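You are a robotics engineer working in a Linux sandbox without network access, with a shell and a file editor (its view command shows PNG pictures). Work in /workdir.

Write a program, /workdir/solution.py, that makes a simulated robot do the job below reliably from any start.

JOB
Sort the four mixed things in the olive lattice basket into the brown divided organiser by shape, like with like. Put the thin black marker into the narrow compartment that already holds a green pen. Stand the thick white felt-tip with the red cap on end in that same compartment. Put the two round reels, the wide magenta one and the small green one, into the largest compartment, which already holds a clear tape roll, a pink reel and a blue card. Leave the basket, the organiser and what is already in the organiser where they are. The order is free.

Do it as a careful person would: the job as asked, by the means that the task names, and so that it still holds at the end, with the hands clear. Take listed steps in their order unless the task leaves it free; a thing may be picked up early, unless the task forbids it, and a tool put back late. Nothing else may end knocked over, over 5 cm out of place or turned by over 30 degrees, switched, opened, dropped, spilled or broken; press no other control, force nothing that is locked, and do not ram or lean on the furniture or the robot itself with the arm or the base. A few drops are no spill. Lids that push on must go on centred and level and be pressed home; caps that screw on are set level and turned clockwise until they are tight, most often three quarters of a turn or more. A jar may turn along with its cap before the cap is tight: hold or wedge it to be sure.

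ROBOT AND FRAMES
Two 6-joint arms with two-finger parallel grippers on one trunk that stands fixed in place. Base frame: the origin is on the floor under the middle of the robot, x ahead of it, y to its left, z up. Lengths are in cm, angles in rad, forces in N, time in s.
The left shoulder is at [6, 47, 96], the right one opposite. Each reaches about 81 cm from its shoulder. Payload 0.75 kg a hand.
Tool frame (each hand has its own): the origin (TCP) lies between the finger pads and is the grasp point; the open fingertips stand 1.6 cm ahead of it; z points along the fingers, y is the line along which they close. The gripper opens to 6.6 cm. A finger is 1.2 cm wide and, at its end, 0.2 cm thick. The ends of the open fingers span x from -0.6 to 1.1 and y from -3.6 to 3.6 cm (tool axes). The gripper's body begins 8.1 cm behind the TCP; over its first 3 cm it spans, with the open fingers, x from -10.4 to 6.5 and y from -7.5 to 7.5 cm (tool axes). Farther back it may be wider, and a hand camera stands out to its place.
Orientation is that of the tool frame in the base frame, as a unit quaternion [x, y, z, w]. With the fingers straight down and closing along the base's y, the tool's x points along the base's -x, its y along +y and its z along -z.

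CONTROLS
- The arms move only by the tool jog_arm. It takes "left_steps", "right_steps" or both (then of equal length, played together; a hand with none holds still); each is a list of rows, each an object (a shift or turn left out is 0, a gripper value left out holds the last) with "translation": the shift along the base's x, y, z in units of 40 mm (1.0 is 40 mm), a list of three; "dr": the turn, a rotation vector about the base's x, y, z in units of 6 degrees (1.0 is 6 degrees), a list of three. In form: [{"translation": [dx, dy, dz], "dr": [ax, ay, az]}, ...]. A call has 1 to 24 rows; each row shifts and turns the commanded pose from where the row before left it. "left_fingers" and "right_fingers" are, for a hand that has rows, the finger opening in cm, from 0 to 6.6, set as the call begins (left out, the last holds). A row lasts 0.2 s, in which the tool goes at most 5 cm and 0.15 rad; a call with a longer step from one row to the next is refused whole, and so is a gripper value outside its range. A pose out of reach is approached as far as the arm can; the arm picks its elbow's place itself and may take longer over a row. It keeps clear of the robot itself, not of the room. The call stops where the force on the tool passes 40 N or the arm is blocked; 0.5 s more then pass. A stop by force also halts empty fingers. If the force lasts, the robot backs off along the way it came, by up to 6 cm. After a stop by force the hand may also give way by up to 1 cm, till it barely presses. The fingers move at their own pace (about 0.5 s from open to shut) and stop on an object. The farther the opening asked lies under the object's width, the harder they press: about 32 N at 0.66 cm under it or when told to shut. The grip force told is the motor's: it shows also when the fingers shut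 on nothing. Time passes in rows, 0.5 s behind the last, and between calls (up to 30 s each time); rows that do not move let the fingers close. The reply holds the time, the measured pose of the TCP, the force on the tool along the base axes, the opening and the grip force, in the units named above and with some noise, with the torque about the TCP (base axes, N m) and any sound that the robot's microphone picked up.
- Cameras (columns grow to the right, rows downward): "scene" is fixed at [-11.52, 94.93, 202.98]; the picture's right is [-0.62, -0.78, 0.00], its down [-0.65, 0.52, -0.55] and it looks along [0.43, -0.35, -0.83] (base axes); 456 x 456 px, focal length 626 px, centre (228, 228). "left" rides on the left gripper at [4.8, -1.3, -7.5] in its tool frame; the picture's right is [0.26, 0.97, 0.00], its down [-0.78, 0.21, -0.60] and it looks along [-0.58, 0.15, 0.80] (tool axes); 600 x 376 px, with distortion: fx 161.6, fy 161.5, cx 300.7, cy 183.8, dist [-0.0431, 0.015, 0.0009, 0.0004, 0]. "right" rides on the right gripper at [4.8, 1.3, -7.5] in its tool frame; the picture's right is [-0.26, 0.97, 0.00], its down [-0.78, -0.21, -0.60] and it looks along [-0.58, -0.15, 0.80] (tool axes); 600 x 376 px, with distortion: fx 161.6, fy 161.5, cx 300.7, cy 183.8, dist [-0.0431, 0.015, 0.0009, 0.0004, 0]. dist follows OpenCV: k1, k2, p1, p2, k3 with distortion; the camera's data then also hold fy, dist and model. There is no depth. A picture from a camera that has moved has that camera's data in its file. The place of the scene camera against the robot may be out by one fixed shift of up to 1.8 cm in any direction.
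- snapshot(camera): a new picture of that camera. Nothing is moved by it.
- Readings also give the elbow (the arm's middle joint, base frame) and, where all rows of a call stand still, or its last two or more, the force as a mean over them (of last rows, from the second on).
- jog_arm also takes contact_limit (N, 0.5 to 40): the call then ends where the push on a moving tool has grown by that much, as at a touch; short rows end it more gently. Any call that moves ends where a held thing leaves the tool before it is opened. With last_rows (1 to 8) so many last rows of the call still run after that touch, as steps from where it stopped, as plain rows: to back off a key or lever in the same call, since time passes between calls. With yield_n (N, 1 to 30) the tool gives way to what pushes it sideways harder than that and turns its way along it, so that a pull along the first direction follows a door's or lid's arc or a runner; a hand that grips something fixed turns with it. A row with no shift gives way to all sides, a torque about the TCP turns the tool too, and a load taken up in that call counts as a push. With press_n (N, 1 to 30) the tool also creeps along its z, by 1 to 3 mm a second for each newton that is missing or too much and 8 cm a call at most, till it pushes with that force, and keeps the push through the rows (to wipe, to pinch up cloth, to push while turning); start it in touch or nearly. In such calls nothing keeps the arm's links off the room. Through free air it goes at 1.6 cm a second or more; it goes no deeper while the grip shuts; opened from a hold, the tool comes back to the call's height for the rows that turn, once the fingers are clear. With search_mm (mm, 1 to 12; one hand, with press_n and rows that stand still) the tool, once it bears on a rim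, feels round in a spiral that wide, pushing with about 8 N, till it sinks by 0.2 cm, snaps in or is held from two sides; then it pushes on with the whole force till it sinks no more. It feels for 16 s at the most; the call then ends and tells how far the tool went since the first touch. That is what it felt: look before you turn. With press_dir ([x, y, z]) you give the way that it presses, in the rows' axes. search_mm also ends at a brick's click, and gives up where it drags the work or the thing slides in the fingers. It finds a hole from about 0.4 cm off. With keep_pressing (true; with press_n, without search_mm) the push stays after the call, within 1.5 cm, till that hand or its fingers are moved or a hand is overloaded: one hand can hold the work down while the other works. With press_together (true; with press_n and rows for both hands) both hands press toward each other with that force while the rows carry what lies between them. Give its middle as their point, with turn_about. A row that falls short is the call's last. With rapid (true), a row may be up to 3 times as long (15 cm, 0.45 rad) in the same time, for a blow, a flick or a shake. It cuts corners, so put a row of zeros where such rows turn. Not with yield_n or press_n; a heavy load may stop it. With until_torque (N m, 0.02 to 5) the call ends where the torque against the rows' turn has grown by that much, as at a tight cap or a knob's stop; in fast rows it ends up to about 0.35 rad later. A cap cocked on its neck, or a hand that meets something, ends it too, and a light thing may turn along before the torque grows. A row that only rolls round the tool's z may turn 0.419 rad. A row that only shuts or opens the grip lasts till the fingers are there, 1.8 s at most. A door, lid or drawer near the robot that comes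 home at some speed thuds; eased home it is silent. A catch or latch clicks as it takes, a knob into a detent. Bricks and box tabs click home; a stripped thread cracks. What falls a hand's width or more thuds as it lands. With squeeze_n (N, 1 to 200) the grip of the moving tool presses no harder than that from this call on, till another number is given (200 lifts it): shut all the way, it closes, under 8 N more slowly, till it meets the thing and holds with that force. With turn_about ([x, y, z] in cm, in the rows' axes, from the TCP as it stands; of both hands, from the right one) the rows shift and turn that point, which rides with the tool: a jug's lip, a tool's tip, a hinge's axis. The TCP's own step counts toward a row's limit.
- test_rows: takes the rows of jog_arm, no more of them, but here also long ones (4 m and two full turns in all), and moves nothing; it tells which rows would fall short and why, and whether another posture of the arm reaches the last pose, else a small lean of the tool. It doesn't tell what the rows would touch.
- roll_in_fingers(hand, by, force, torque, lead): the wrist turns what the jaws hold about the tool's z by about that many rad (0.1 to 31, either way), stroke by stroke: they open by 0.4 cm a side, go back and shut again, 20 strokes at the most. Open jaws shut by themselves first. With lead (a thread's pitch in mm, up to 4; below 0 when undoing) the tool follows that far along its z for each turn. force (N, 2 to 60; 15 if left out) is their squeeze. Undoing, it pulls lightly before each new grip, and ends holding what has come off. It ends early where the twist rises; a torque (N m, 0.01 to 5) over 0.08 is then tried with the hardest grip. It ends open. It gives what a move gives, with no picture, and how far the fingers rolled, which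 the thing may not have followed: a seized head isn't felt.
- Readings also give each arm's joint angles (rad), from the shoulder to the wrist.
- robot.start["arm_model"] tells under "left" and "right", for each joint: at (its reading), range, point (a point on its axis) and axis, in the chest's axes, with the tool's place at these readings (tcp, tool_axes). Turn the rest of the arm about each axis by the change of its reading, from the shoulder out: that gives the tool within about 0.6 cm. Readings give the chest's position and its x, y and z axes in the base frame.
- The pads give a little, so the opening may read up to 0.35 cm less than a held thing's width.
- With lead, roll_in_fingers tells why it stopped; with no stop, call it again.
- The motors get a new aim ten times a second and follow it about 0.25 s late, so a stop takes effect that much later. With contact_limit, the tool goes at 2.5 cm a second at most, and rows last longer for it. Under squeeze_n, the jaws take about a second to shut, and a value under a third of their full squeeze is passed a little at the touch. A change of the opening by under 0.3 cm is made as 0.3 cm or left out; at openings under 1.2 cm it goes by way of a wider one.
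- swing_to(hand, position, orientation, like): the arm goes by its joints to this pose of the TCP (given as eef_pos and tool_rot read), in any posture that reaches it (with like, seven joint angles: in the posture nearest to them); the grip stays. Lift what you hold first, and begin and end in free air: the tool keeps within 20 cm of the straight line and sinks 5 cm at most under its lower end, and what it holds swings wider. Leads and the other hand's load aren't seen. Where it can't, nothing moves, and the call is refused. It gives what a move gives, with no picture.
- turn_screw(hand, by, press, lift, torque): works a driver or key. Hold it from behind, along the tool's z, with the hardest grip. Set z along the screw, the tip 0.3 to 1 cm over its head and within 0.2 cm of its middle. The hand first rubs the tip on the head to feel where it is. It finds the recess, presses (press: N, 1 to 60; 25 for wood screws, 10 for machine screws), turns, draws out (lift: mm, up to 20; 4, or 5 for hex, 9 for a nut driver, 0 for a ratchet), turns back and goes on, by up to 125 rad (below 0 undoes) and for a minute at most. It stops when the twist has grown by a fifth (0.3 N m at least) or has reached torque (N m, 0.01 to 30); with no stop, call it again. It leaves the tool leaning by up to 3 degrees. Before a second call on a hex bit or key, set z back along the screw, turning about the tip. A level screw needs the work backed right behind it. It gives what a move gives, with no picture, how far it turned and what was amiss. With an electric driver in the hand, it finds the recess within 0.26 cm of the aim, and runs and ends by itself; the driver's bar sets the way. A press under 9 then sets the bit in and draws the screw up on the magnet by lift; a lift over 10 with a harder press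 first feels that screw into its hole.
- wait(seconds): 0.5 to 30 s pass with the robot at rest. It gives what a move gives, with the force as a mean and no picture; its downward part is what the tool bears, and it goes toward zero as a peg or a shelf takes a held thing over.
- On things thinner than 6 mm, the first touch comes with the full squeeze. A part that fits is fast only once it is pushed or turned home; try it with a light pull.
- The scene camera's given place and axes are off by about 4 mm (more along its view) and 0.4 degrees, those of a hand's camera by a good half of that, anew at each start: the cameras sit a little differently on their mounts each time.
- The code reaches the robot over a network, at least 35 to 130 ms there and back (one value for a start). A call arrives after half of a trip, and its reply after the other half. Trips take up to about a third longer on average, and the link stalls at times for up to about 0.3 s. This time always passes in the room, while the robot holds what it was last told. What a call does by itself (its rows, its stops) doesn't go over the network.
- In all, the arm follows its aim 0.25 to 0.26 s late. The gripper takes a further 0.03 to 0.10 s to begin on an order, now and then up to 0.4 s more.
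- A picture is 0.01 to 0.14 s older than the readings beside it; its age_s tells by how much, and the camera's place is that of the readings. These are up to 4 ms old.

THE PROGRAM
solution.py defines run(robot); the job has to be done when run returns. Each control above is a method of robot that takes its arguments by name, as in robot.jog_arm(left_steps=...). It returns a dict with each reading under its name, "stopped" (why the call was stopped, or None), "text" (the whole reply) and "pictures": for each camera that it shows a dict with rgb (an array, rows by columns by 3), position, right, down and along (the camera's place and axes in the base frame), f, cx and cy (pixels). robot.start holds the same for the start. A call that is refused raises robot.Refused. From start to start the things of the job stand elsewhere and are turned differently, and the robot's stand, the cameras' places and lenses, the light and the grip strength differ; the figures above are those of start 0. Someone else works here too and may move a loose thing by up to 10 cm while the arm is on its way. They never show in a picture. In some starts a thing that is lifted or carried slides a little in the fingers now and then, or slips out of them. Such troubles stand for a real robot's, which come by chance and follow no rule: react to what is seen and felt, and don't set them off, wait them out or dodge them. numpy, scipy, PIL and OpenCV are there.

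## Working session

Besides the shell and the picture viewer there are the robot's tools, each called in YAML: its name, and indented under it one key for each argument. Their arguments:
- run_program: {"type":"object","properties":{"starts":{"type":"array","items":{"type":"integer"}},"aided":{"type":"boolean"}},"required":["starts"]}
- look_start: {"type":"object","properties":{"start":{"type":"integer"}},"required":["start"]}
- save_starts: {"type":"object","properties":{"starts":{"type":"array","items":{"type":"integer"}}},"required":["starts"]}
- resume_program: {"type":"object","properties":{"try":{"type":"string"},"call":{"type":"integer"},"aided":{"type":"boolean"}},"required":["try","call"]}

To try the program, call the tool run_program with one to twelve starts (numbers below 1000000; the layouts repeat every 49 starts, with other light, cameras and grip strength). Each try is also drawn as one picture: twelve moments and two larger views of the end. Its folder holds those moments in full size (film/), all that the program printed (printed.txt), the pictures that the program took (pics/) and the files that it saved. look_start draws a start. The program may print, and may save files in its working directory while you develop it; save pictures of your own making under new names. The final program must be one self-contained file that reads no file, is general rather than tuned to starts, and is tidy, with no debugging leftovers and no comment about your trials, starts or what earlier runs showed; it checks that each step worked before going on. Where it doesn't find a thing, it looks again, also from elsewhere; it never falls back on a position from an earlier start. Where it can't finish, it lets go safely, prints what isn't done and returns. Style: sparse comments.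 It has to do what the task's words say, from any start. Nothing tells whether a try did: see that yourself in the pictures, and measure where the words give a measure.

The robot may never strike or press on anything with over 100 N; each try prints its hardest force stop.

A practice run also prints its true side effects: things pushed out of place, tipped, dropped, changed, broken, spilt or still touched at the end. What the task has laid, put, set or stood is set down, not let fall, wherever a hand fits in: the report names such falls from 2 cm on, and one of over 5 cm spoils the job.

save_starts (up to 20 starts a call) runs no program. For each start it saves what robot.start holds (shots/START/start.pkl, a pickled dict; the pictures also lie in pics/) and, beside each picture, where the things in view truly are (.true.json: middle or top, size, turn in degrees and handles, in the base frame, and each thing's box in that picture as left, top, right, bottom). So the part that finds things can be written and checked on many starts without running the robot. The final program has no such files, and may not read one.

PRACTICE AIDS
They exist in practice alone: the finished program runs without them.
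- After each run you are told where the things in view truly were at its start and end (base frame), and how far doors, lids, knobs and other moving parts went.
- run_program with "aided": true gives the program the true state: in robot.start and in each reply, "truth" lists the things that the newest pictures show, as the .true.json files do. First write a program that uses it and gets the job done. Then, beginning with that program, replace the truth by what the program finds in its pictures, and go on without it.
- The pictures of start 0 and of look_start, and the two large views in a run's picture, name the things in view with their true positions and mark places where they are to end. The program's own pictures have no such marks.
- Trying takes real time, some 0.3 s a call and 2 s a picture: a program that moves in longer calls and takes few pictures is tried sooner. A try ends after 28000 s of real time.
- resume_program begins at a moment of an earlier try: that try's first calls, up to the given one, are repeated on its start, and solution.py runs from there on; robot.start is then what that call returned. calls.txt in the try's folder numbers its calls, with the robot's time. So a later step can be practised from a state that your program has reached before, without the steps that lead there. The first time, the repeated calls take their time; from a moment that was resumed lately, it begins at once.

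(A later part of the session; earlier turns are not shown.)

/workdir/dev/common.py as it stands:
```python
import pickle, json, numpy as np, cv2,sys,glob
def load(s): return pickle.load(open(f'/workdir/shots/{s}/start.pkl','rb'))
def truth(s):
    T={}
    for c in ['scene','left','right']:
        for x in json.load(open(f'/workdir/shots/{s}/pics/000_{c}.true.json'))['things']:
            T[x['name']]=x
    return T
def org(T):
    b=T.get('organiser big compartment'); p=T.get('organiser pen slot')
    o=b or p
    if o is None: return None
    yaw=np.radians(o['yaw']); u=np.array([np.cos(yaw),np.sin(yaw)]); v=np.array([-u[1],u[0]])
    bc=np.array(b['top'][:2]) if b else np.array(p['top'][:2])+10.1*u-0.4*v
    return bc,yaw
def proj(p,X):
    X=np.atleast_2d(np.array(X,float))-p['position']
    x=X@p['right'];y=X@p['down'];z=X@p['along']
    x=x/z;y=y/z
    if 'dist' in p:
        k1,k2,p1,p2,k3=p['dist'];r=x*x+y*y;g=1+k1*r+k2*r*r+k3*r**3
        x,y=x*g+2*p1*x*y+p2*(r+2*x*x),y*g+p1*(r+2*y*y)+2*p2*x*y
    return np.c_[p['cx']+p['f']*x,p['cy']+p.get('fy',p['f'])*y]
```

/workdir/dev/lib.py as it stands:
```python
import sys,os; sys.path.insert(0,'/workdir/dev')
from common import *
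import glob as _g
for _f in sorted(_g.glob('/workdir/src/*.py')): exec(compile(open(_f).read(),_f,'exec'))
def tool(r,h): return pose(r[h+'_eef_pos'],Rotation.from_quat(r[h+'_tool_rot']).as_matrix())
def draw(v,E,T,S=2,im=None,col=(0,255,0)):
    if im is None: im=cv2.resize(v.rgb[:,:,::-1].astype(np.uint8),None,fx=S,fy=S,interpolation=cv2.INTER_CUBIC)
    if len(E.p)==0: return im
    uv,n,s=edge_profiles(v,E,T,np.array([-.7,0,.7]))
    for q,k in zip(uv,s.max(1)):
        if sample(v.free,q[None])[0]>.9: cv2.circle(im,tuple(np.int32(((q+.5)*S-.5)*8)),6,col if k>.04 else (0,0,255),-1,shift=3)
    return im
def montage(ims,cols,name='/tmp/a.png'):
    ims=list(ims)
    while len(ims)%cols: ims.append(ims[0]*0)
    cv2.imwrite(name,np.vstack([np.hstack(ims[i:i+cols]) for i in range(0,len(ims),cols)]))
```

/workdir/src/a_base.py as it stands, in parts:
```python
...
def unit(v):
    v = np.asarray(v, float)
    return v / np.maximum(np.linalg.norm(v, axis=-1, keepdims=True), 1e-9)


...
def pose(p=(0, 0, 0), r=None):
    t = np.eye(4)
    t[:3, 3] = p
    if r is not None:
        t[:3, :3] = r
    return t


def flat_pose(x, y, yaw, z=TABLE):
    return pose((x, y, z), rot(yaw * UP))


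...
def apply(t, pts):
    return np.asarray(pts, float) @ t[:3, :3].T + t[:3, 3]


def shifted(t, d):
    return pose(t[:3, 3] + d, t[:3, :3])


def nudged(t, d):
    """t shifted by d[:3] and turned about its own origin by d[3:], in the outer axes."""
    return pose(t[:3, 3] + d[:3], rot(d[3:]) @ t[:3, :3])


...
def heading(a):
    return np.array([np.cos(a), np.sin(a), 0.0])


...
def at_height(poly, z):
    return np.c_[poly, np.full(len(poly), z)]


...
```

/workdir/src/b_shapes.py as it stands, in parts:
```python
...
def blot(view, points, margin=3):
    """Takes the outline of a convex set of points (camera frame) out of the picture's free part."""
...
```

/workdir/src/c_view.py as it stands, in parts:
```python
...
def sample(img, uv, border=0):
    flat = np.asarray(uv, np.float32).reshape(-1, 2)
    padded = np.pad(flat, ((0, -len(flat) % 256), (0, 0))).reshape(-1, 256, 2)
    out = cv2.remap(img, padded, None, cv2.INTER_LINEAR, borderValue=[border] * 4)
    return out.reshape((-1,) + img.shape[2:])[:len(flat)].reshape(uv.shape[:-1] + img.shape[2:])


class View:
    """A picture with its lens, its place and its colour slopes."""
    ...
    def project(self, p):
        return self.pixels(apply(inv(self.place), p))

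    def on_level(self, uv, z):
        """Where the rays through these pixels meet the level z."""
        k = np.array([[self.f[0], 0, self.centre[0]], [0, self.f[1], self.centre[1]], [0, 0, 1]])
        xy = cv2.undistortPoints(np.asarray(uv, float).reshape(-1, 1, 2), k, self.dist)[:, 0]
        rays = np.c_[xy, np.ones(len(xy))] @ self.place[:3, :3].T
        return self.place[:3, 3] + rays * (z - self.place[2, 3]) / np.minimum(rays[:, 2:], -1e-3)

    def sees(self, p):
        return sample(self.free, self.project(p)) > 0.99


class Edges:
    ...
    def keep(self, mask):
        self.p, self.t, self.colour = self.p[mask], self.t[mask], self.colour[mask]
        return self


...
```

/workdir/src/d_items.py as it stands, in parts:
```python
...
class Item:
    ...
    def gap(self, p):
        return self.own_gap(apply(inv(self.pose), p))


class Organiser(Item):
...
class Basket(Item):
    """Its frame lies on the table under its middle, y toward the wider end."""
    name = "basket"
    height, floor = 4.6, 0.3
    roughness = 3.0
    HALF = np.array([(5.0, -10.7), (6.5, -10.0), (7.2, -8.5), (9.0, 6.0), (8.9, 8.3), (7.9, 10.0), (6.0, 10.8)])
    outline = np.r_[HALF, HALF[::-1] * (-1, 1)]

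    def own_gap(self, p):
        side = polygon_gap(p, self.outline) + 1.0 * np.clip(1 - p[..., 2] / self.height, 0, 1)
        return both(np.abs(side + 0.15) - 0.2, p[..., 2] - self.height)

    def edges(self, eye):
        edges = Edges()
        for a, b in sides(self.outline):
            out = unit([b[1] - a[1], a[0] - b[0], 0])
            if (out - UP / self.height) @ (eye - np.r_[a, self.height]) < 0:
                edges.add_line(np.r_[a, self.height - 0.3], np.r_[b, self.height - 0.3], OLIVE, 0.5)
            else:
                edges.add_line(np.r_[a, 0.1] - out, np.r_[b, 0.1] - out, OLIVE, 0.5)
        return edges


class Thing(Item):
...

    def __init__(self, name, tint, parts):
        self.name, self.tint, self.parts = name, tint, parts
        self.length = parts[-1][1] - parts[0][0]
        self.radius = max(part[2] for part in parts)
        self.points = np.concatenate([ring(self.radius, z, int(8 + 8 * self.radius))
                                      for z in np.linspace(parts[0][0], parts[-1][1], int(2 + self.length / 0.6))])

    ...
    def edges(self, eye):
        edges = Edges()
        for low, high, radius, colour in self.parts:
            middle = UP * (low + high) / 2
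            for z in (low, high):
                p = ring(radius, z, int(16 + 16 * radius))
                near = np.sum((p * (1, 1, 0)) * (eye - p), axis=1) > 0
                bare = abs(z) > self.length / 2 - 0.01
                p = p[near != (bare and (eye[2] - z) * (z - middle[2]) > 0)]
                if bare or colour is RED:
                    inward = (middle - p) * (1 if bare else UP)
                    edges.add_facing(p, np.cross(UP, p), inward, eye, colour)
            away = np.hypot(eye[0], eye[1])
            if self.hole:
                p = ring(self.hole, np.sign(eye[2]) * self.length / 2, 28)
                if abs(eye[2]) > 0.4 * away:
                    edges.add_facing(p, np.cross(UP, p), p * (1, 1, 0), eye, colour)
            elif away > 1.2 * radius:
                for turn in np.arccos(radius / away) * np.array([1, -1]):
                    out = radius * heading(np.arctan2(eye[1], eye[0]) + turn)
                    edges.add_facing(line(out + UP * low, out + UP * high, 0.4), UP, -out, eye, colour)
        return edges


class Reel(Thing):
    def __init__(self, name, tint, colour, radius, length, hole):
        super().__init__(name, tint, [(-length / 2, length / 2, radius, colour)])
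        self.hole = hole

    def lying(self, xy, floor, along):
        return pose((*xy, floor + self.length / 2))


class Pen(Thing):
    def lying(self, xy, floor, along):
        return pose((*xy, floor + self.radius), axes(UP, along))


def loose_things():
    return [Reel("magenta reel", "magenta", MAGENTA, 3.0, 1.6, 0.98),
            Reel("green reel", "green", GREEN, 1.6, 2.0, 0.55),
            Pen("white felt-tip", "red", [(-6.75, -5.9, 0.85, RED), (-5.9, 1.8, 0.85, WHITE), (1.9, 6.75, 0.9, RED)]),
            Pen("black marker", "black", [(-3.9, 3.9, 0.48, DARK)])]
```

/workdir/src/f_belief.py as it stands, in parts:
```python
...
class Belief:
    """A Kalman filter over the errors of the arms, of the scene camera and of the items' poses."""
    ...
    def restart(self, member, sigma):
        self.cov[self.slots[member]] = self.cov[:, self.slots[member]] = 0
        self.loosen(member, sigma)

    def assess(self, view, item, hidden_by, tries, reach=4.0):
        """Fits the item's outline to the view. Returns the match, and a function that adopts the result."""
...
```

View /tmp/a.png

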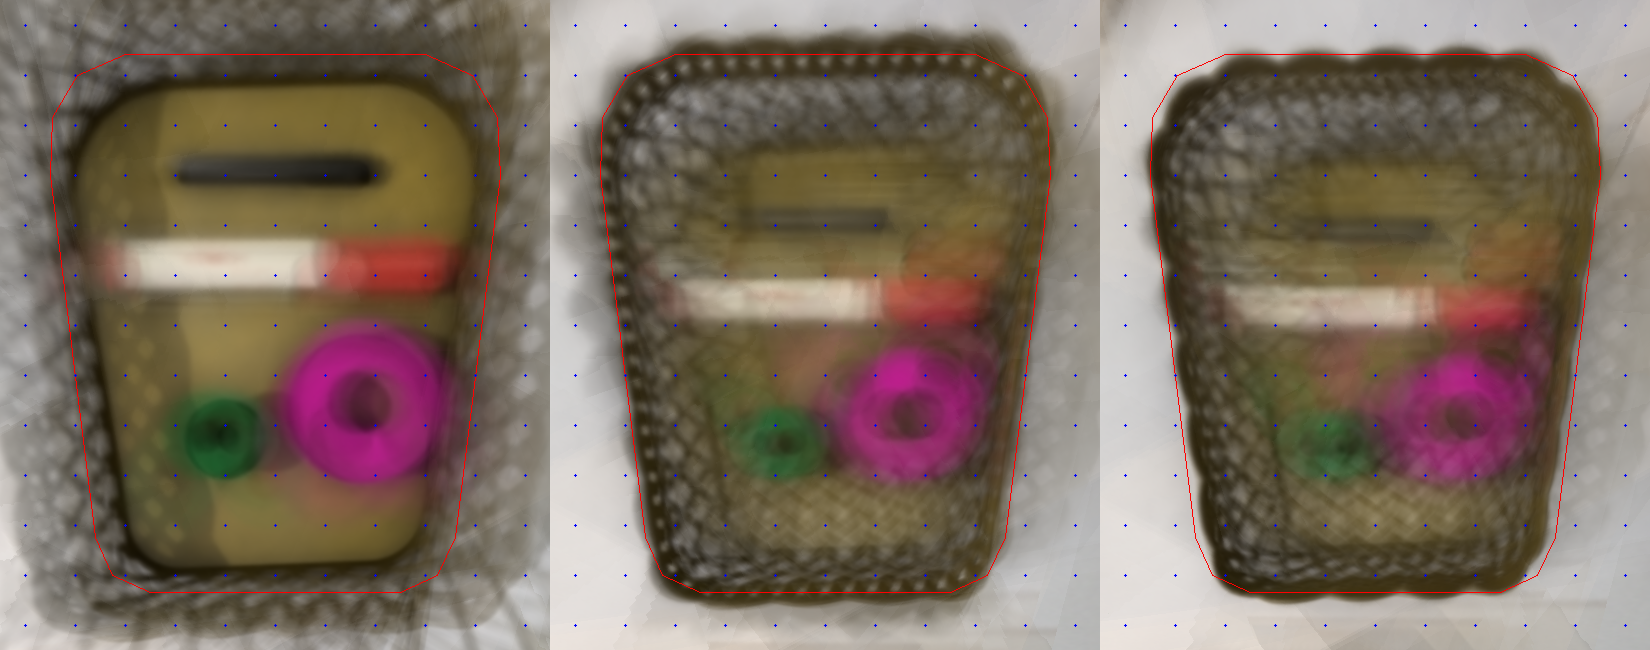

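```bash
cd /workdir && python - <<'E'
s=open('src/d_items.py').read()
s=s.replace("[(5.0, -10.7), (6.5, -10.0), (7.2, -8.5), (9.0, 6.0), (8.9, 8.3), (7.9, 10.0), (6.0, 10.8)]","[(5.2, -10.8), (6.3, -10.1), (6.8, -8.6), (8.95, 5.8), (8.85, 8.0), (7.9, 9.9), (6.1, 10.9)]")
s=s.replace("+ 1.0 * np.clip(1 - p[..., 2]","+ 0.8 * np.clip(1 - p[..., 2]")
s=s.replace("3.0, 1.6, 0.98)","3.0, 1.6, 1.1)")
s=s.replace("[(-6.75, -5.9, 0.85, RED), (-5.9, 1.8, 0.85, WHITE), (1.9, 6.75, 0.9, RED)]","[(-6.72, -5.95, 0.85, RED), (-5.95, 1.8, 0.85, WHITE), (2, 6.68, 0.9, RED)]")
s=s.replace("[(-3.9, 3.9, 0.48, DARK)]","[(-3.8, 3.8, 0.52, DARK)]")
s=s.replace("self.length / 2 - 0.01","self.length / 2 - 0.1")
open('src/d_items.py','w').write(s)
E
cat > /tmp/t.py <<'E'
exec(open('/workdir/dev/lib.py').read())
np.set_printoptions(precision=2,suppress=True,linewidth=170)
ims=[];S={}
for s in range(49):
    st=load(s);T=truth(s);v=View(st['pictures']['scene'])
    pen=T['marker pen'];yaw=np.radians(pen['yaw']);Bp=flat_pose(*pen['centre'][:2],yaw)@pose((0,-2,0))
    g=np.stack(np.meshgrid(np.arange(100,5,-.5),np.arange(115,-115,-.5),indexing='ij'),-1)
    m=sample(v.rgb,v.project(np.dstack([g,np.full(g.shape[:2],76.)])))
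    low=m.min(2);white=np.median(m[low>=np.percentile(low[low>0],90)],0)
    if s in (0,1,2,5,11,20,23,27,14,36,8,44): ims.append(np.ascontiguousarray(m[:,:,::-1]).astype(np.uint8))
    S.setdefault('white',[]).append(white)
    def col(P): return np.median(sample(cv2.GaussianBlur(v.rgb,(0,0),.5),v.project(np.array(P,float))).reshape(-1,3),0)/white
    S.setdefault('bfloor',[]).append(col(apply(Bp,[(x,y,.3) for x in (-3,0,3) for y in (-7,-1,8)])))
    o=org(T)
    if o: S.setdefault('org',[]).append(col(apply(flat_pose(*o[0],o[1]),[(x,y,6.6) for x,y in ((-9,5.8),(-5,5.8),(0,5.4),(4,5),(8,0),(8,4),(-12.6,0),(0,-5))])))
ims=[i for i in ims]
montage(ims,3)
for k,v in S.items(): print(k,np.percentile(v,[0,10,50,90,100],axis=0).T)
for k in('bfloor','org'):
    a=np.array(S[k]);print(k,'g/r',np.percentile(a[:,1]/a[:,0],[0,10,50,90,100]),'b/r',np.percentile(a[:,2]/a[:,0],[0,10,50,90,100]))
print(np.array([load(s)['pictures']['scene']['position'] for s in range(0,49,4)]).round(0).tolist())
E
python /tmp/t.py
```

```text
white [[178.09 192.9  226.31 248.83 254.94]
 [177.3  203.15 231.01 254.29 254.91]
 [180.12 201.14 232.88 254.15 254.89]]
bfloor [[0.35 0.48 0.58 0.68 0.92]
 [0.25 0.39 0.49 0.61 0.86]
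 [0.14 0.22 0.29 0.51 0.81]]
org [[0.35 0.51 0.66 0.76 0.87]
 [0.27 0.43 0.56 0.65 0.73]
 [0.17 0.33 0.44 0.5  0.54]]
bfloor g/r [0.62 0.77 0.85 0.91 0.94] b/r [0.37 0.4  0.52 0.76 0.88]
org g/r [0.77 0.82 0.84 0.91 0.95] b/r [0.49 0.62 0.64 0.71 0.79]
[[-12.0, 95.0, 203.0], [80.0, 69.0, 165.0], [60.0, 38.0, 158.0], [43.0, -103.0, 159.0], [92.0, -52.0, 166.0], [-5.0, 34.0, 152.0], [52.0, 50.0, 183.0], [70.0, -23.0, 156.0], [-1.0, -141.0, 165.0], [69.0, 19.0, 199.0], [99.0, 52.0, 156.0], [-46.0, -96.0, 173.0], [41.0, -107.0, 164.0]]
```

View /tmp/a.png

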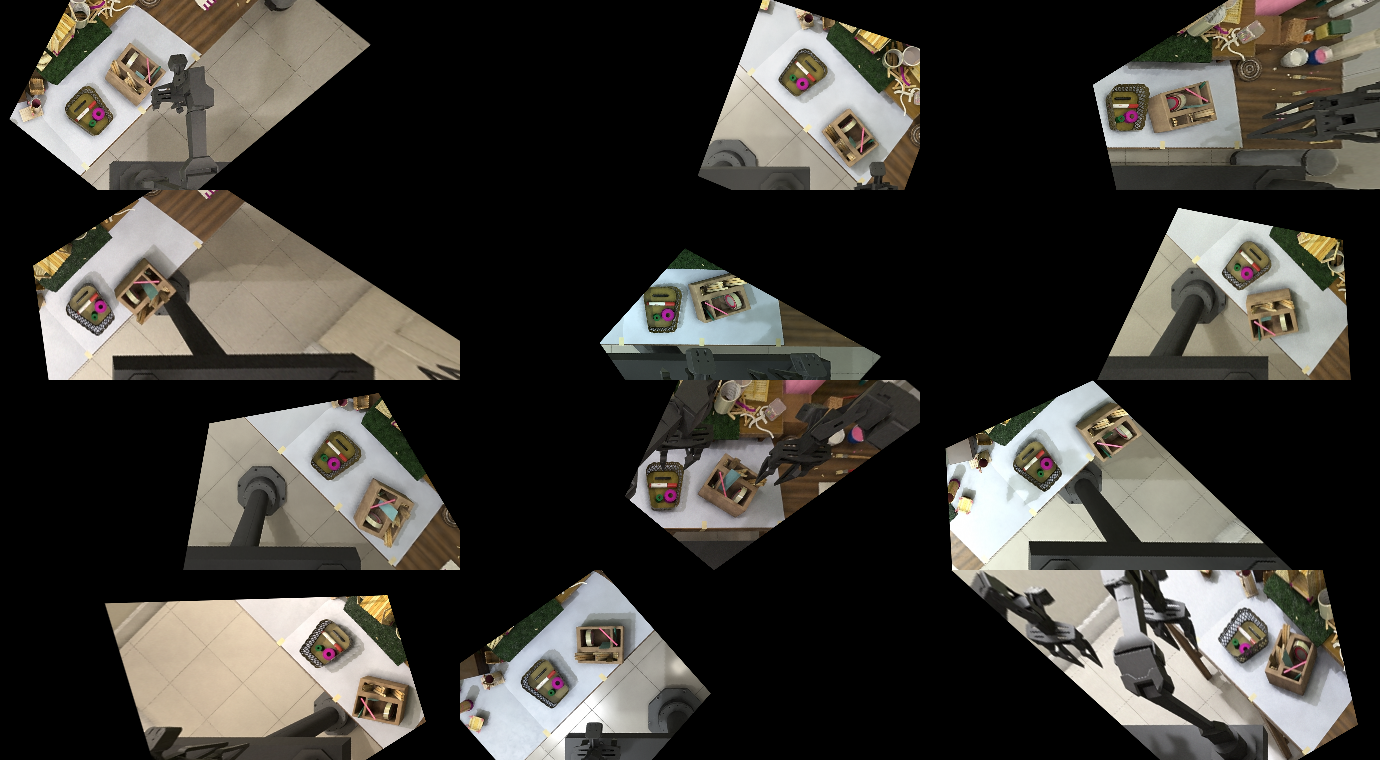

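```bash
cd /workdir && cat > src/g_search.py <<'E'
# ---------------------------------------------------------------- searching a picture

CELL = 0.5
MAP = np.stack(np.meshgrid(np.arange(5, 105, CELL), np.arange(-125, 125, CELL), indexing="ij"), -1)


def map_cells(p):
    cell = np.rint((p[..., :2] - MAP[0, 0]) / CELL).astype(int)
    cell = np.clip(cell, 0, np.array(MAP.shape[:2]) - 1)
    return cell[..., 0], cell[..., 1]


def balanced(view):
    """The picture in shares of its brightest colourless surface."""
    rgb = cv2.GaussianBlur(view.rgb, (0, 0), 0.6)
    low = rgb.min(axis=2)
    return rgb / np.median(rgb[low >= np.percentile(low, 92)], axis=0)


def from_above(view, z):
    """The balanced colours of the level z on the map, and where they are in sight."""
    p = np.dstack([MAP, np.full(MAP.shape[:2], z)])
    return sample(balanced(view), view.project(p)), view.sees(p)


def disc_mean(img, weight, inner, outer):
    r = np.arange(-outer, outer + CELL, CELL)
    r = np.hypot(r, r[:, None])
    kernel = np.float32((r >= inner) & (r <= outer))
    weight = np.float32(weight)
    return cv2.filter2D(np.float32(img) * weight, -1, kernel) / (cv2.filter2D(weight, -1, kernel) + 0.2 * kernel.sum())


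def container_seeds(view, count=6):
    """Middles of the coloured patches of a container's size that have bare surface round them."""
    rgb, seen = from_above(view, TABLE + 3)
    coloured = rgb.min(axis=2) < np.maximum(0.8 * rgb.max(axis=2), 0.3)
    score = disc_mean(coloured, seen, 0, 9) * disc_mean(~coloured, seen, 12, 17)
    score[np.hypot(MAP[..., 0] - 6, np.abs(MAP[..., 1]) - 47) > 78] = 0
    seeds = []
    for _ in range(count):
        seeds.append(MAP[np.unravel_index(np.argmax(score), score.shape)])
        score[np.linalg.norm(MAP - seeds[-1], axis=2) < 8] = 0
    return seeds


def container_guesses(view, item, count=4):
    """Poses at which the container's outline meets the most edges."""
    middle = np.r_[(item.outline.min(axis=0) + item.outline.max(axis=0)) / 2, 0]
    shifts = np.array(list(itertools.product(np.arange(-5, 5.1, 0.5), repeat=2)))
    slopes = np.dstack([cv2.GaussianBlur(g, (0, 0), 1.0) * view.free[..., None] for g in view.slope])
    guesses = []
    for seed, yaw in itertools.product(container_seeds(view), np.radians(np.arange(0, 360, 6))):
        at = flat_pose(*seed, yaw) @ pose(-middle)
        edges = item.edges(apply(inv(at), view.place[:3, 3]))
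        edges.keep(slice(None, None, 3))
        uv = view.project(apply(at, edges.p))
        t = unit(view.project(apply(at, edges.p + 0.05 * edges.t)) - uv)
        moved = view.project(at_height(seed + shifts, TABLE + 4)) - view.project(np.r_[seed, TABLE + 4])
        cell = np.clip(np.rint(uv + moved[:, None]).astype(int), 0, np.array(slopes.shape[1::-1]) - 1)
        weights = np.c_[edges.colour * t[:, 1:], -edges.colour * t[:, :1]]
        score = np.clip(np.einsum("snc,nc->sn", slopes[cell[..., 1], cell[..., 0]], weights), -0.02, 0.06).mean(axis=1)
        guesses.append((score.max(), shifted(at, np.r_[shifts[np.argmax(score)], 0])))
    best = []
    for _, at in sorted(guesses, key=lambda g: -g[0]):
        if len(best) < count and all(np.abs(gap(at, other) / (2, 2, 1, 1, 1, 0.25)).max() > 1 for other in best):
            best.append(at)
    return best


def tinted(view, tint):
    r, g, b = np.moveaxis(balanced(view) + 0.03, 2, 0)
    if tint == "magenta":
        return (r > 1.8 * g) & (b > 1.5 * g)
    if tint == "green":
        return (g > 1.5 * r) & (g > 1.1 * b)
    if tint == "red":
        return (r > 1.9 * g) & (b < 1.5 * g) & (b > 0.62 * g)
    around = cv2.morphologyEx(r, cv2.MORPH_CLOSE, np.ones((21, 21), np.uint8))
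    return (r < 0.6 * around) & (r < 0.4) & (r < 1.4 * b)


def blobs(view, thing):
    """Middle and long direction of each patch of the thing's colour and size, the nearest in size first."""
    mask = cv2.morphologyEx(np.uint8(tinted(view, thing.tint) & (view.free > 0)), cv2.MORPH_OPEN, np.ones((2, 2)))
    count, labels, stats, _ = cv2.connectedComponentsWithStats(mask)
    found = []
    for i in np.flatnonzero(stats[:, cv2.CC_STAT_AREA] >= 10):
        if i:
            xy = view.on_level(np.argwhere(labels == i)[:, ::-1], TABLE + 1.5)[:, :2]
            middle, sizes, angle = cv2.minAreaRect(np.float32(xy))
            along = heading(np.radians(angle + 90 * (sizes[1] > sizes[0])))
            misfit = np.abs(np.log((np.sort(sizes) + 0.4) / (np.array(thing.patch) + 0.4))).max()
            if misfit < 0.9:
                found.append((misfit, np.array(middle), along))
    return [f[1:] for f in sorted(found, key=lambda f: f[0])]


E
python - <<'E'
s=open('/workdir/src/d_items.py').read()
s=s.replace('''    def __init__(self, name, tint, parts):
        self.name, self.tint, self.parts = name, tint, parts
''','''    def __init__(self, name, tint, patch, parts):
        self.name, self.tint, self.patch, self.parts = name, tint, patch, parts
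''')
s=s.replace("super().__init__(name, tint, [(","super().__init__(name, tint, (2 * radius, 2 * radius), [(")
s=s.replace('''Pen("white felt-tip", "red", [''','''Pen("white felt-tip", "red", (1.8, 4.8),
                [''').replace('"black", [','"black", (1.1, 7.6), [')
open('/workdir/src/d_items.py','w').write(s)
E
cat > dev/t_scene.py <<'E'
exec(open('/workdir/dev/lib.py').read())
import time
np.set_printoptions(precision=2,suppress=True,linewidth=170)
NAMES={'magenta reel':'magenta ribbon reel','green reel':'green thread reel','white felt-tip':'marker pen','black marker':'black marker'}
class Cam:
    def __init__(s,p): s.place=p
    def nudge(s,d): s.place=nudged(s.place,d)
    def camera(s,q,d=np.zeros(6)): return nudged(s.place,d)
def joints(r,h):
    q=np.array(r[h+'_joint angles'])[[0,1,3,4,5,6]]
    return q*([1,1,1,1,1,1] if h=='right' else [-1,1,1,-1,1,-1])
t0=time.time();O=Organiser();K=Basket();print('grid',time.time()-t0)
for s in map(int,sys.argv[1:]) if len(sys.argv)>1 else range(49):
    st=load(s);T=truth(s);v=View(st['pictures']['scene']);v.owner=Cam(v.place);v.joints=None
    for h in('left','right'):
        t=tool(st,h)
        for lo,hi in BODY+[((-2.5,-6,-8),(2.5,6,1.6))]: blot(v,apply(inv(v.place)@t,list(itertools.product(*zip(lo,hi)))),2)
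    things=loose_things();B=Belief([v.owner,O,K]+things)
    pen=T['marker pen'];yaw=np.radians(pen['yaw']);tr={K:flat_pose(*pen['centre'][:2],yaw)@pose((0,-2,0))};o=org(T);tr[O]=flat_pose(*o[0],o[1]) if o else np.eye(4)
    out='%2d '%s;t0=time.time()
    for it in (O,K):
        res=[]
        for g in container_guesses(v,it):
            it.pose=g;B.restart(it,FLAT*[.7,.7,1,1,1,.5]);m,ad=B.assess(v,it,lambda p:np.full(p.shape[:-1],9.),3,3);ad();res.append((m,it.pose))
        res.sort(key=lambda r:-r[0]);it.pose=res[0][1];e=gap(tr[it],it.pose)
        other=max([m for m,p in res if np.abs(gap(p,it.pose)/(2,2,1,1,1,.2)).max()>1]+[0])
        out+='%s %.2f/%.2f %5.1f %5.1f %4.0f | '%(it.name[0],res[0][0],other,e[0],e[1],np.degrees(e[5]))
    out+='%.1fs '%(time.time()-t0)
    for t in things:
        res=[];bl=[b for b in blobs(v,t) if np.linalg.norm(b[0]-K.pose[:2,3])<25][:4]
        for xy,al in bl:
            for sg in ((1,-1) if t.tint=='red' else (1,)):
                t.pose=t.lying(xy-(4.3*sg*al[:2] if t.tint=='red' else 0),76.3,sg*al);B.restart(t,FLAT*[.6,.6,1,1,1,1]);m,ad=B.assess(v,t,lambda p:np.full(p.shape[:-1],9.),4,3);ad();res.append((m,t.pose))
        if res:
            m,p=max(res,key=lambda r:r[0]);er=np.linalg.norm(p[:2,3]-T[NAMES[t.name]]['centre'][:2]-gap(tr[K],K.pose)[:2])
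            out+=' %s%d %.2f %.1f'%(t.tint[0],len(bl),m,er)
        else: out+=' %s ---'%t.tint[0]
    print(out)
E
python dev/t_scene.py
```

```text
grid 1.5121102333068848
 0 o 0.95/0.58  -0.2   0.5   -0 | b 0.98/0.70   0.0   0.4    0 | 4.8s  m1 1.00 0.1 g1 0.96 0.0 r1 0.98 0.1 b3 0.99 0.1
 1 o 0.99/0.55  -0.6   1.0    1 | b 1.00/0.73  -0.8   0.9    0 | 4.9s  m1 1.00 0.1 g1 1.00 0.1 r1 0.99 0.1 b2 1.00 0.1
 2 o 0.96/0.57  -0.5   0.2    1 | b 0.91/0.64  -0.3  -0.4   -0 | 4.6s  m2 0.94 0.1 g1 0.85 0.0 r1 0.80 0.2 b2 0.99 0.1
 3 o 0.95/0.44  -0.9   0.6    0 | b 0.86/0.67  -1.2   0.2   -0 | 4.9s  m1 0.76 0.4 g1 0.86 0.3 r2 0.78 0.3 b4 0.97 0.4
 4 o 0.91/0.47  -0.5  -0.5    0 | b 0.95/0.67  -0.6  -0.6    0 | 4.9s  m1 1.00 0.1 g1 0.87 0.2 r1 0.97 0.2 b4 0.97 0.2
 5 o 0.97/0.59   0.7  -0.6   -0 | b 0.94/0.70   0.5  -1.1    1 | 5.0s  m1 0.90 0.5 g1 0.84 0.3 r1 0.96 0.3 b4 0.98 15.9
 6 o 0.98/0.56   2.1  -0.2    1 | b 0.99/0.66   1.8  -0.1    0 | 4.8s  m1 1.00 0.3 g1 0.91 0.2 r1 0.99 0.3 b4 1.00 0.2
 7 o 0.99/0.55  -1.3  -0.2   -0 | b 0.93/0.68  -1.6  -0.3    1 | 4.8s  m1 0.82 0.0 g1 0.81 0.1 r1 0.85 0.2 b4 0.69 16.5
 8 o 0.95/0.50   1.3   0.2   -1 | b 1.00/0.62   1.4   0.2   -0 | 4.9s  m1 1.00 0.1 g1 0.99 0.1 r1 0.98 0.2 b2 1.00 0.1
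 9 o 0.94/0.51  -1.1   1.0    0 | b 0.93/0.61  -0.7   0.9   -0 | 4.9s  m1 1.00 0.1 g1 0.95 0.1 r1 0.84 0.1 b4 0.99 0.1
10 o 0.94/0.54  -0.3  -0.5   -1 | b 0.98/0.65  -0.2  -0.3   -0 | 5.0s  m1 1.00 0.2 g1 0.96 0.2 r1 0.99 0.2 b2 0.98 0.2
11 o 0.91/0.51   0.6   1.3   -0 | b 0.96/0.63   0.2   1.3    0 | 4.9s  m1 1.00 0.3 g1 0.82 0.3 r1 0.99 0.3 b3 1.00 0.3
12 o 0.99/0.49   1.1  -0.4    0 | b 0.94/0.65   0.5  -0.5    1 | 4.9s  m1 0.75 0.3 g1 0.84 0.3 r1 0.81 0.3 b3 1.00 0.2
13 o 0.97/0.56  -0.0   1.3    1 | b 1.00/0.80  -0.6   1.4    1 | 4.7s  m1 1.00 0.3 g1 0.93 0.3 r1 0.99 0.3 b2 0.91 28.9
14 o 0.95/0.59   0.1  -1.7    0 | b 0.99/0.78   0.1  -1.6    1 | 4.9s  m1 1.00 0.1 g1 0.99 0.2 r1 0.98 0.2 b3 0.99 0.2
15 o 0.96/0.50  -0.3  -0.9   -0 | b 0.95/0.68  -0.2  -0.7    1 | 4.9s  m1 1.00 0.0 g4 0.99 0.1 r1 0.82 0.2 b3 0.99 0.1
16 o 0.97/0.54  -0.5   0.4   -0 | b 0.99/0.70  -1.0   0.1    0 | 4.8s  m1 1.00 0.2 g1 0.97 0.3 r1 0.99 0.2 b3 0.84 27.2
17 o 0.96/0.60  -0.2   0.4    0 | b 0.84/0.81 -16.5  43.5   -2 | 5.0s  m1 0.34 7.4 g --- r1 0.52 17.6 b2 0.76 9.8
18 o 0.99/0.53   0.6  -0.2   -0 | b 0.96/0.63   0.5  -0.3   -0 | 4.9s  m1 1.00 0.1 g1 0.97 0.2 r1 0.98 0.2 b3 0.98 0.2
19 o 0.97/0.51   0.9  -0.5   -0 | b 0.85/0.62   1.2  -0.8    2 | 5.2s  m1 1.00 0.5 g1 1.00 0.5 r1 0.99 0.6 b3 1.00 0.6
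20 o 0.97/0.57  -0.3  -0.8    0 | b 0.93/0.73  -0.2  -1.1   -0 | 4.9s  m1 1.00 0.2 g1 0.88 0.2 r2 0.98 0.2 b4 0.97 0.4
21 o 0.97/0.51  -0.3  -0.4    0 | b 0.94/0.70  -0.5  -0.4    0 | 4.8s  m1 1.00 0.1 g1 0.96 0.1 r1 0.91 0.1 b2 0.99 0.0
22 o 0.97/0.61   0.1   1.0   -0 | b 1.00/0.78  -0.1   1.0    1 | 4.8s  m1 0.76 0.2 g1 0.80 0.1 r1 0.72 0.2 b4 0.97 8.5
23 o 0.91/0.52   2.1   0.6   -1 | b 0.90/0.70   2.5   0.5   -1 | 4.6s  m1 0.94 0.3 g1 0.84 0.3 r1 0.99 0.2 b4 0.95 0.2
24 o 0.94/0.59   1.0   0.7   -0 | b 0.99/0.73   1.0   0.4   -1 | 4.5s  m1 1.00 0.1 g1 0.84 0.1 r1 0.80 0.1 b3 0.63 10.5
25 o 0.92/0.43   0.5   0.5   -0 | b 0.80/0.69   0.3   0.3   -1 | 4.9s  m1 0.76 0.3 g1 0.84 0.3 r2 0.78 0.3 b4 0.97 0.3
26 o 0.97/0.53  -0.7   1.3    0 | b 0.99/0.79  -0.7   1.7    1 | 4.8s  m1 0.61 0.3 g1 0.78 0.1 r --- b2 0.93 15.5
27 o 0.95/0.44  32.9 -78.6  -99 | b 0.78/0.65  -0.8  -0.8   -0 | 4.9s  m1 0.81 0.3 g1 0.81 0.3 r1 0.96 0.3 b4 0.87 0.5
28 o 0.96/0.45  -0.5   0.4    0 | b 0.79/0.62  -0.7   0.2    0 | 5.3s  m1 0.79 0.2 g2 0.81 0.2 r2 0.97 0.2 b4 1.00 0.1
29 o 0.92/0.57   1.8   0.6   -1 | b 0.95/0.68   1.6   0.3   -1 | 5.1s  m1 0.98 0.1 g1 0.85 0.1 r1 0.76 0.2 b1 0.54 11.7
30 o 0.97/0.53  -0.3   0.3   -1 | b 0.98/0.67  -0.5  -0.0    0 | 5.3s  m1 1.00 0.1 g1 1.00 0.0 r1 0.99 0.0 b4 1.00 0.1
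31 o 0.97/0.47   0.1  -0.4    1 | b 0.95/0.73  -0.2  -0.3    0 | 5.2s  m1 0.99 0.2 g1 0.85 0.2 r1 0.99 0.3 b3 1.00 0.3
32 o 0.96/0.52  -1.0   0.0   -0 | b 0.64/0.58 -13.9 135.6   68 | 5.1s  m --- g --- r --- b3 0.85 11.2
33 o 0.95/0.55  -0.3  -0.1   -0 | b 0.83/0.63  -0.3  -0.3   -0 | 5.4s  m1 0.94 0.1 g1 0.78 0.1 r2 0.97 0.1 b4 0.94 0.1
34 o 0.97/0.53  -0.8  -0.2   -0 | b 0.98/0.76  -0.9  -0.2   -0 | 5.1s  m1 1.00 0.1 g1 0.95 0.1 r1 0.86 0.2 b2 0.98 0.2
35 o 0.99/0.57   1.3   0.2    1 | b 0.99/0.78   1.4   0.6    1 | 5.0s  m1 0.78 0.1 g1 0.84 0.1 r --- b2 0.98 15.8
36 o 0.98/0.54   1.3   0.0   -0 | b 0.87/0.74   1.5  -0.3   -0 | 5.1s  m1 0.89 0.1 g1 0.85 0.2 r1 0.96 0.2 b4 0.83 0.8
37 o 0.87/0.55  -1.0   2.7   -0 | b 0.93/0.68  -1.4   1.5   -1 | 5.0s  m1 0.99 0.2 g1 0.87 0.1 r1 0.76 0.2 b4 0.82 1.6
38 o 0.98/0.55  -0.3   1.2    0 | b 0.99/0.74  -0.8   0.7    1 | 5.0s  m1 1.00 0.2 g1 1.00 0.2 r1 0.98 0.3 b2 0.61 10.2
39 o 0.95/0.56  -0.5  -1.9   -0 | b 1.00/0.72  -0.5  -2.2   -0 | 4.9s  m1 1.00 0.1 g1 1.00 0.2 r1 0.98 0.2 b2 0.65 17.8
40 o 0.99/0.55   0.8   0.5   -0 | b 0.94/0.64   0.8   0.5    0 | 5.0s  m1 0.76 0.4 g1 0.84 0.2 r --- b4 0.94 10.8
41 o 0.93/0.51   0.5  -1.0    0 | b 0.90/0.65   0.3  -1.2   -0 | 4.7s  m1 0.99 0.2 g1 0.84 0.2 r1 0.97 0.3 b3 0.99 0.2
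42 o 0.96/0.55   0.4   1.5    0 | b 0.89/0.62   0.3   1.2   -0 | 4.9s  m1 0.79 0.3 g1 0.83 0.3 r3 0.91 0.2 b4 1.00 0.2
43 o 0.95/0.50   1.6   0.5   -0 | b 0.89/0.60   1.1   0.4    0 | 4.9s  m1 0.99 0.2 g1 0.84 0.2 r1 0.98 0.2 b4 1.00 0.2
44 o 0.97/0.58  -0.2   1.3   -0 | b 0.99/0.79  -0.2   1.3   -0 | 4.8s  m1 0.63 0.3 g1 0.69 0.2 r --- b4 0.93 9.1
45 o 0.95/0.52   0.9  -1.1    0 | b 0.92/0.65   0.9  -1.4   -0 | 4.9s  m1 0.75 0.3 g1 0.84 0.3 r1 0.86 0.2 b3 0.99 0.2
46 o 0.93/0.42   0.5   1.3   -0 | b 0.91/0.70   0.4   0.9    0 | 4.8s  m1 1.00 0.2 g1 0.96 0.2 r1 0.80 0.2 b2 0.99 0.0
47 o 0.95/0.51  -1.2   0.6   -0 | b 0.96/0.63  -0.8   0.3    1 | 5.0s  m1 1.00 0.2 g1 1.00 0.2 r1 0.99 0.3 b3 1.00 0.3
48 o 0.98/0.54  -0.4   1.1    0 | b 0.99/0.70  -0.4   1.2    1 | 4.8s  m1 0.80 0.3 g1 0.84 0.2 r1 0.85 0.2 b4 0.99 0.3
```

```bash
cd /workdir && cat > /tmp/t.py <<'E'
exec(open('/workdir/dev/lib.py').read())
ims=[]
for s in (17,32,26,44,35,13,38,29):
    st=load(s);T=truth(s);v=View(st['pictures']['scene']);pen=T['marker pen']
    c=v.project(np.array(pen['centre']));M=np.float32([[2,0,160-2*c[0]],[0,2,160-2*c[1]]])
    ims.append(cv2.warpAffine(np.ascontiguousarray(st['pictures']['scene']['rgb'][:,:,::-1]),M,(320,320),flags=cv2.INTER_CUBIC))
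montage(ims,4)
E
python /tmp/t.py
```

```text
(no output)
```

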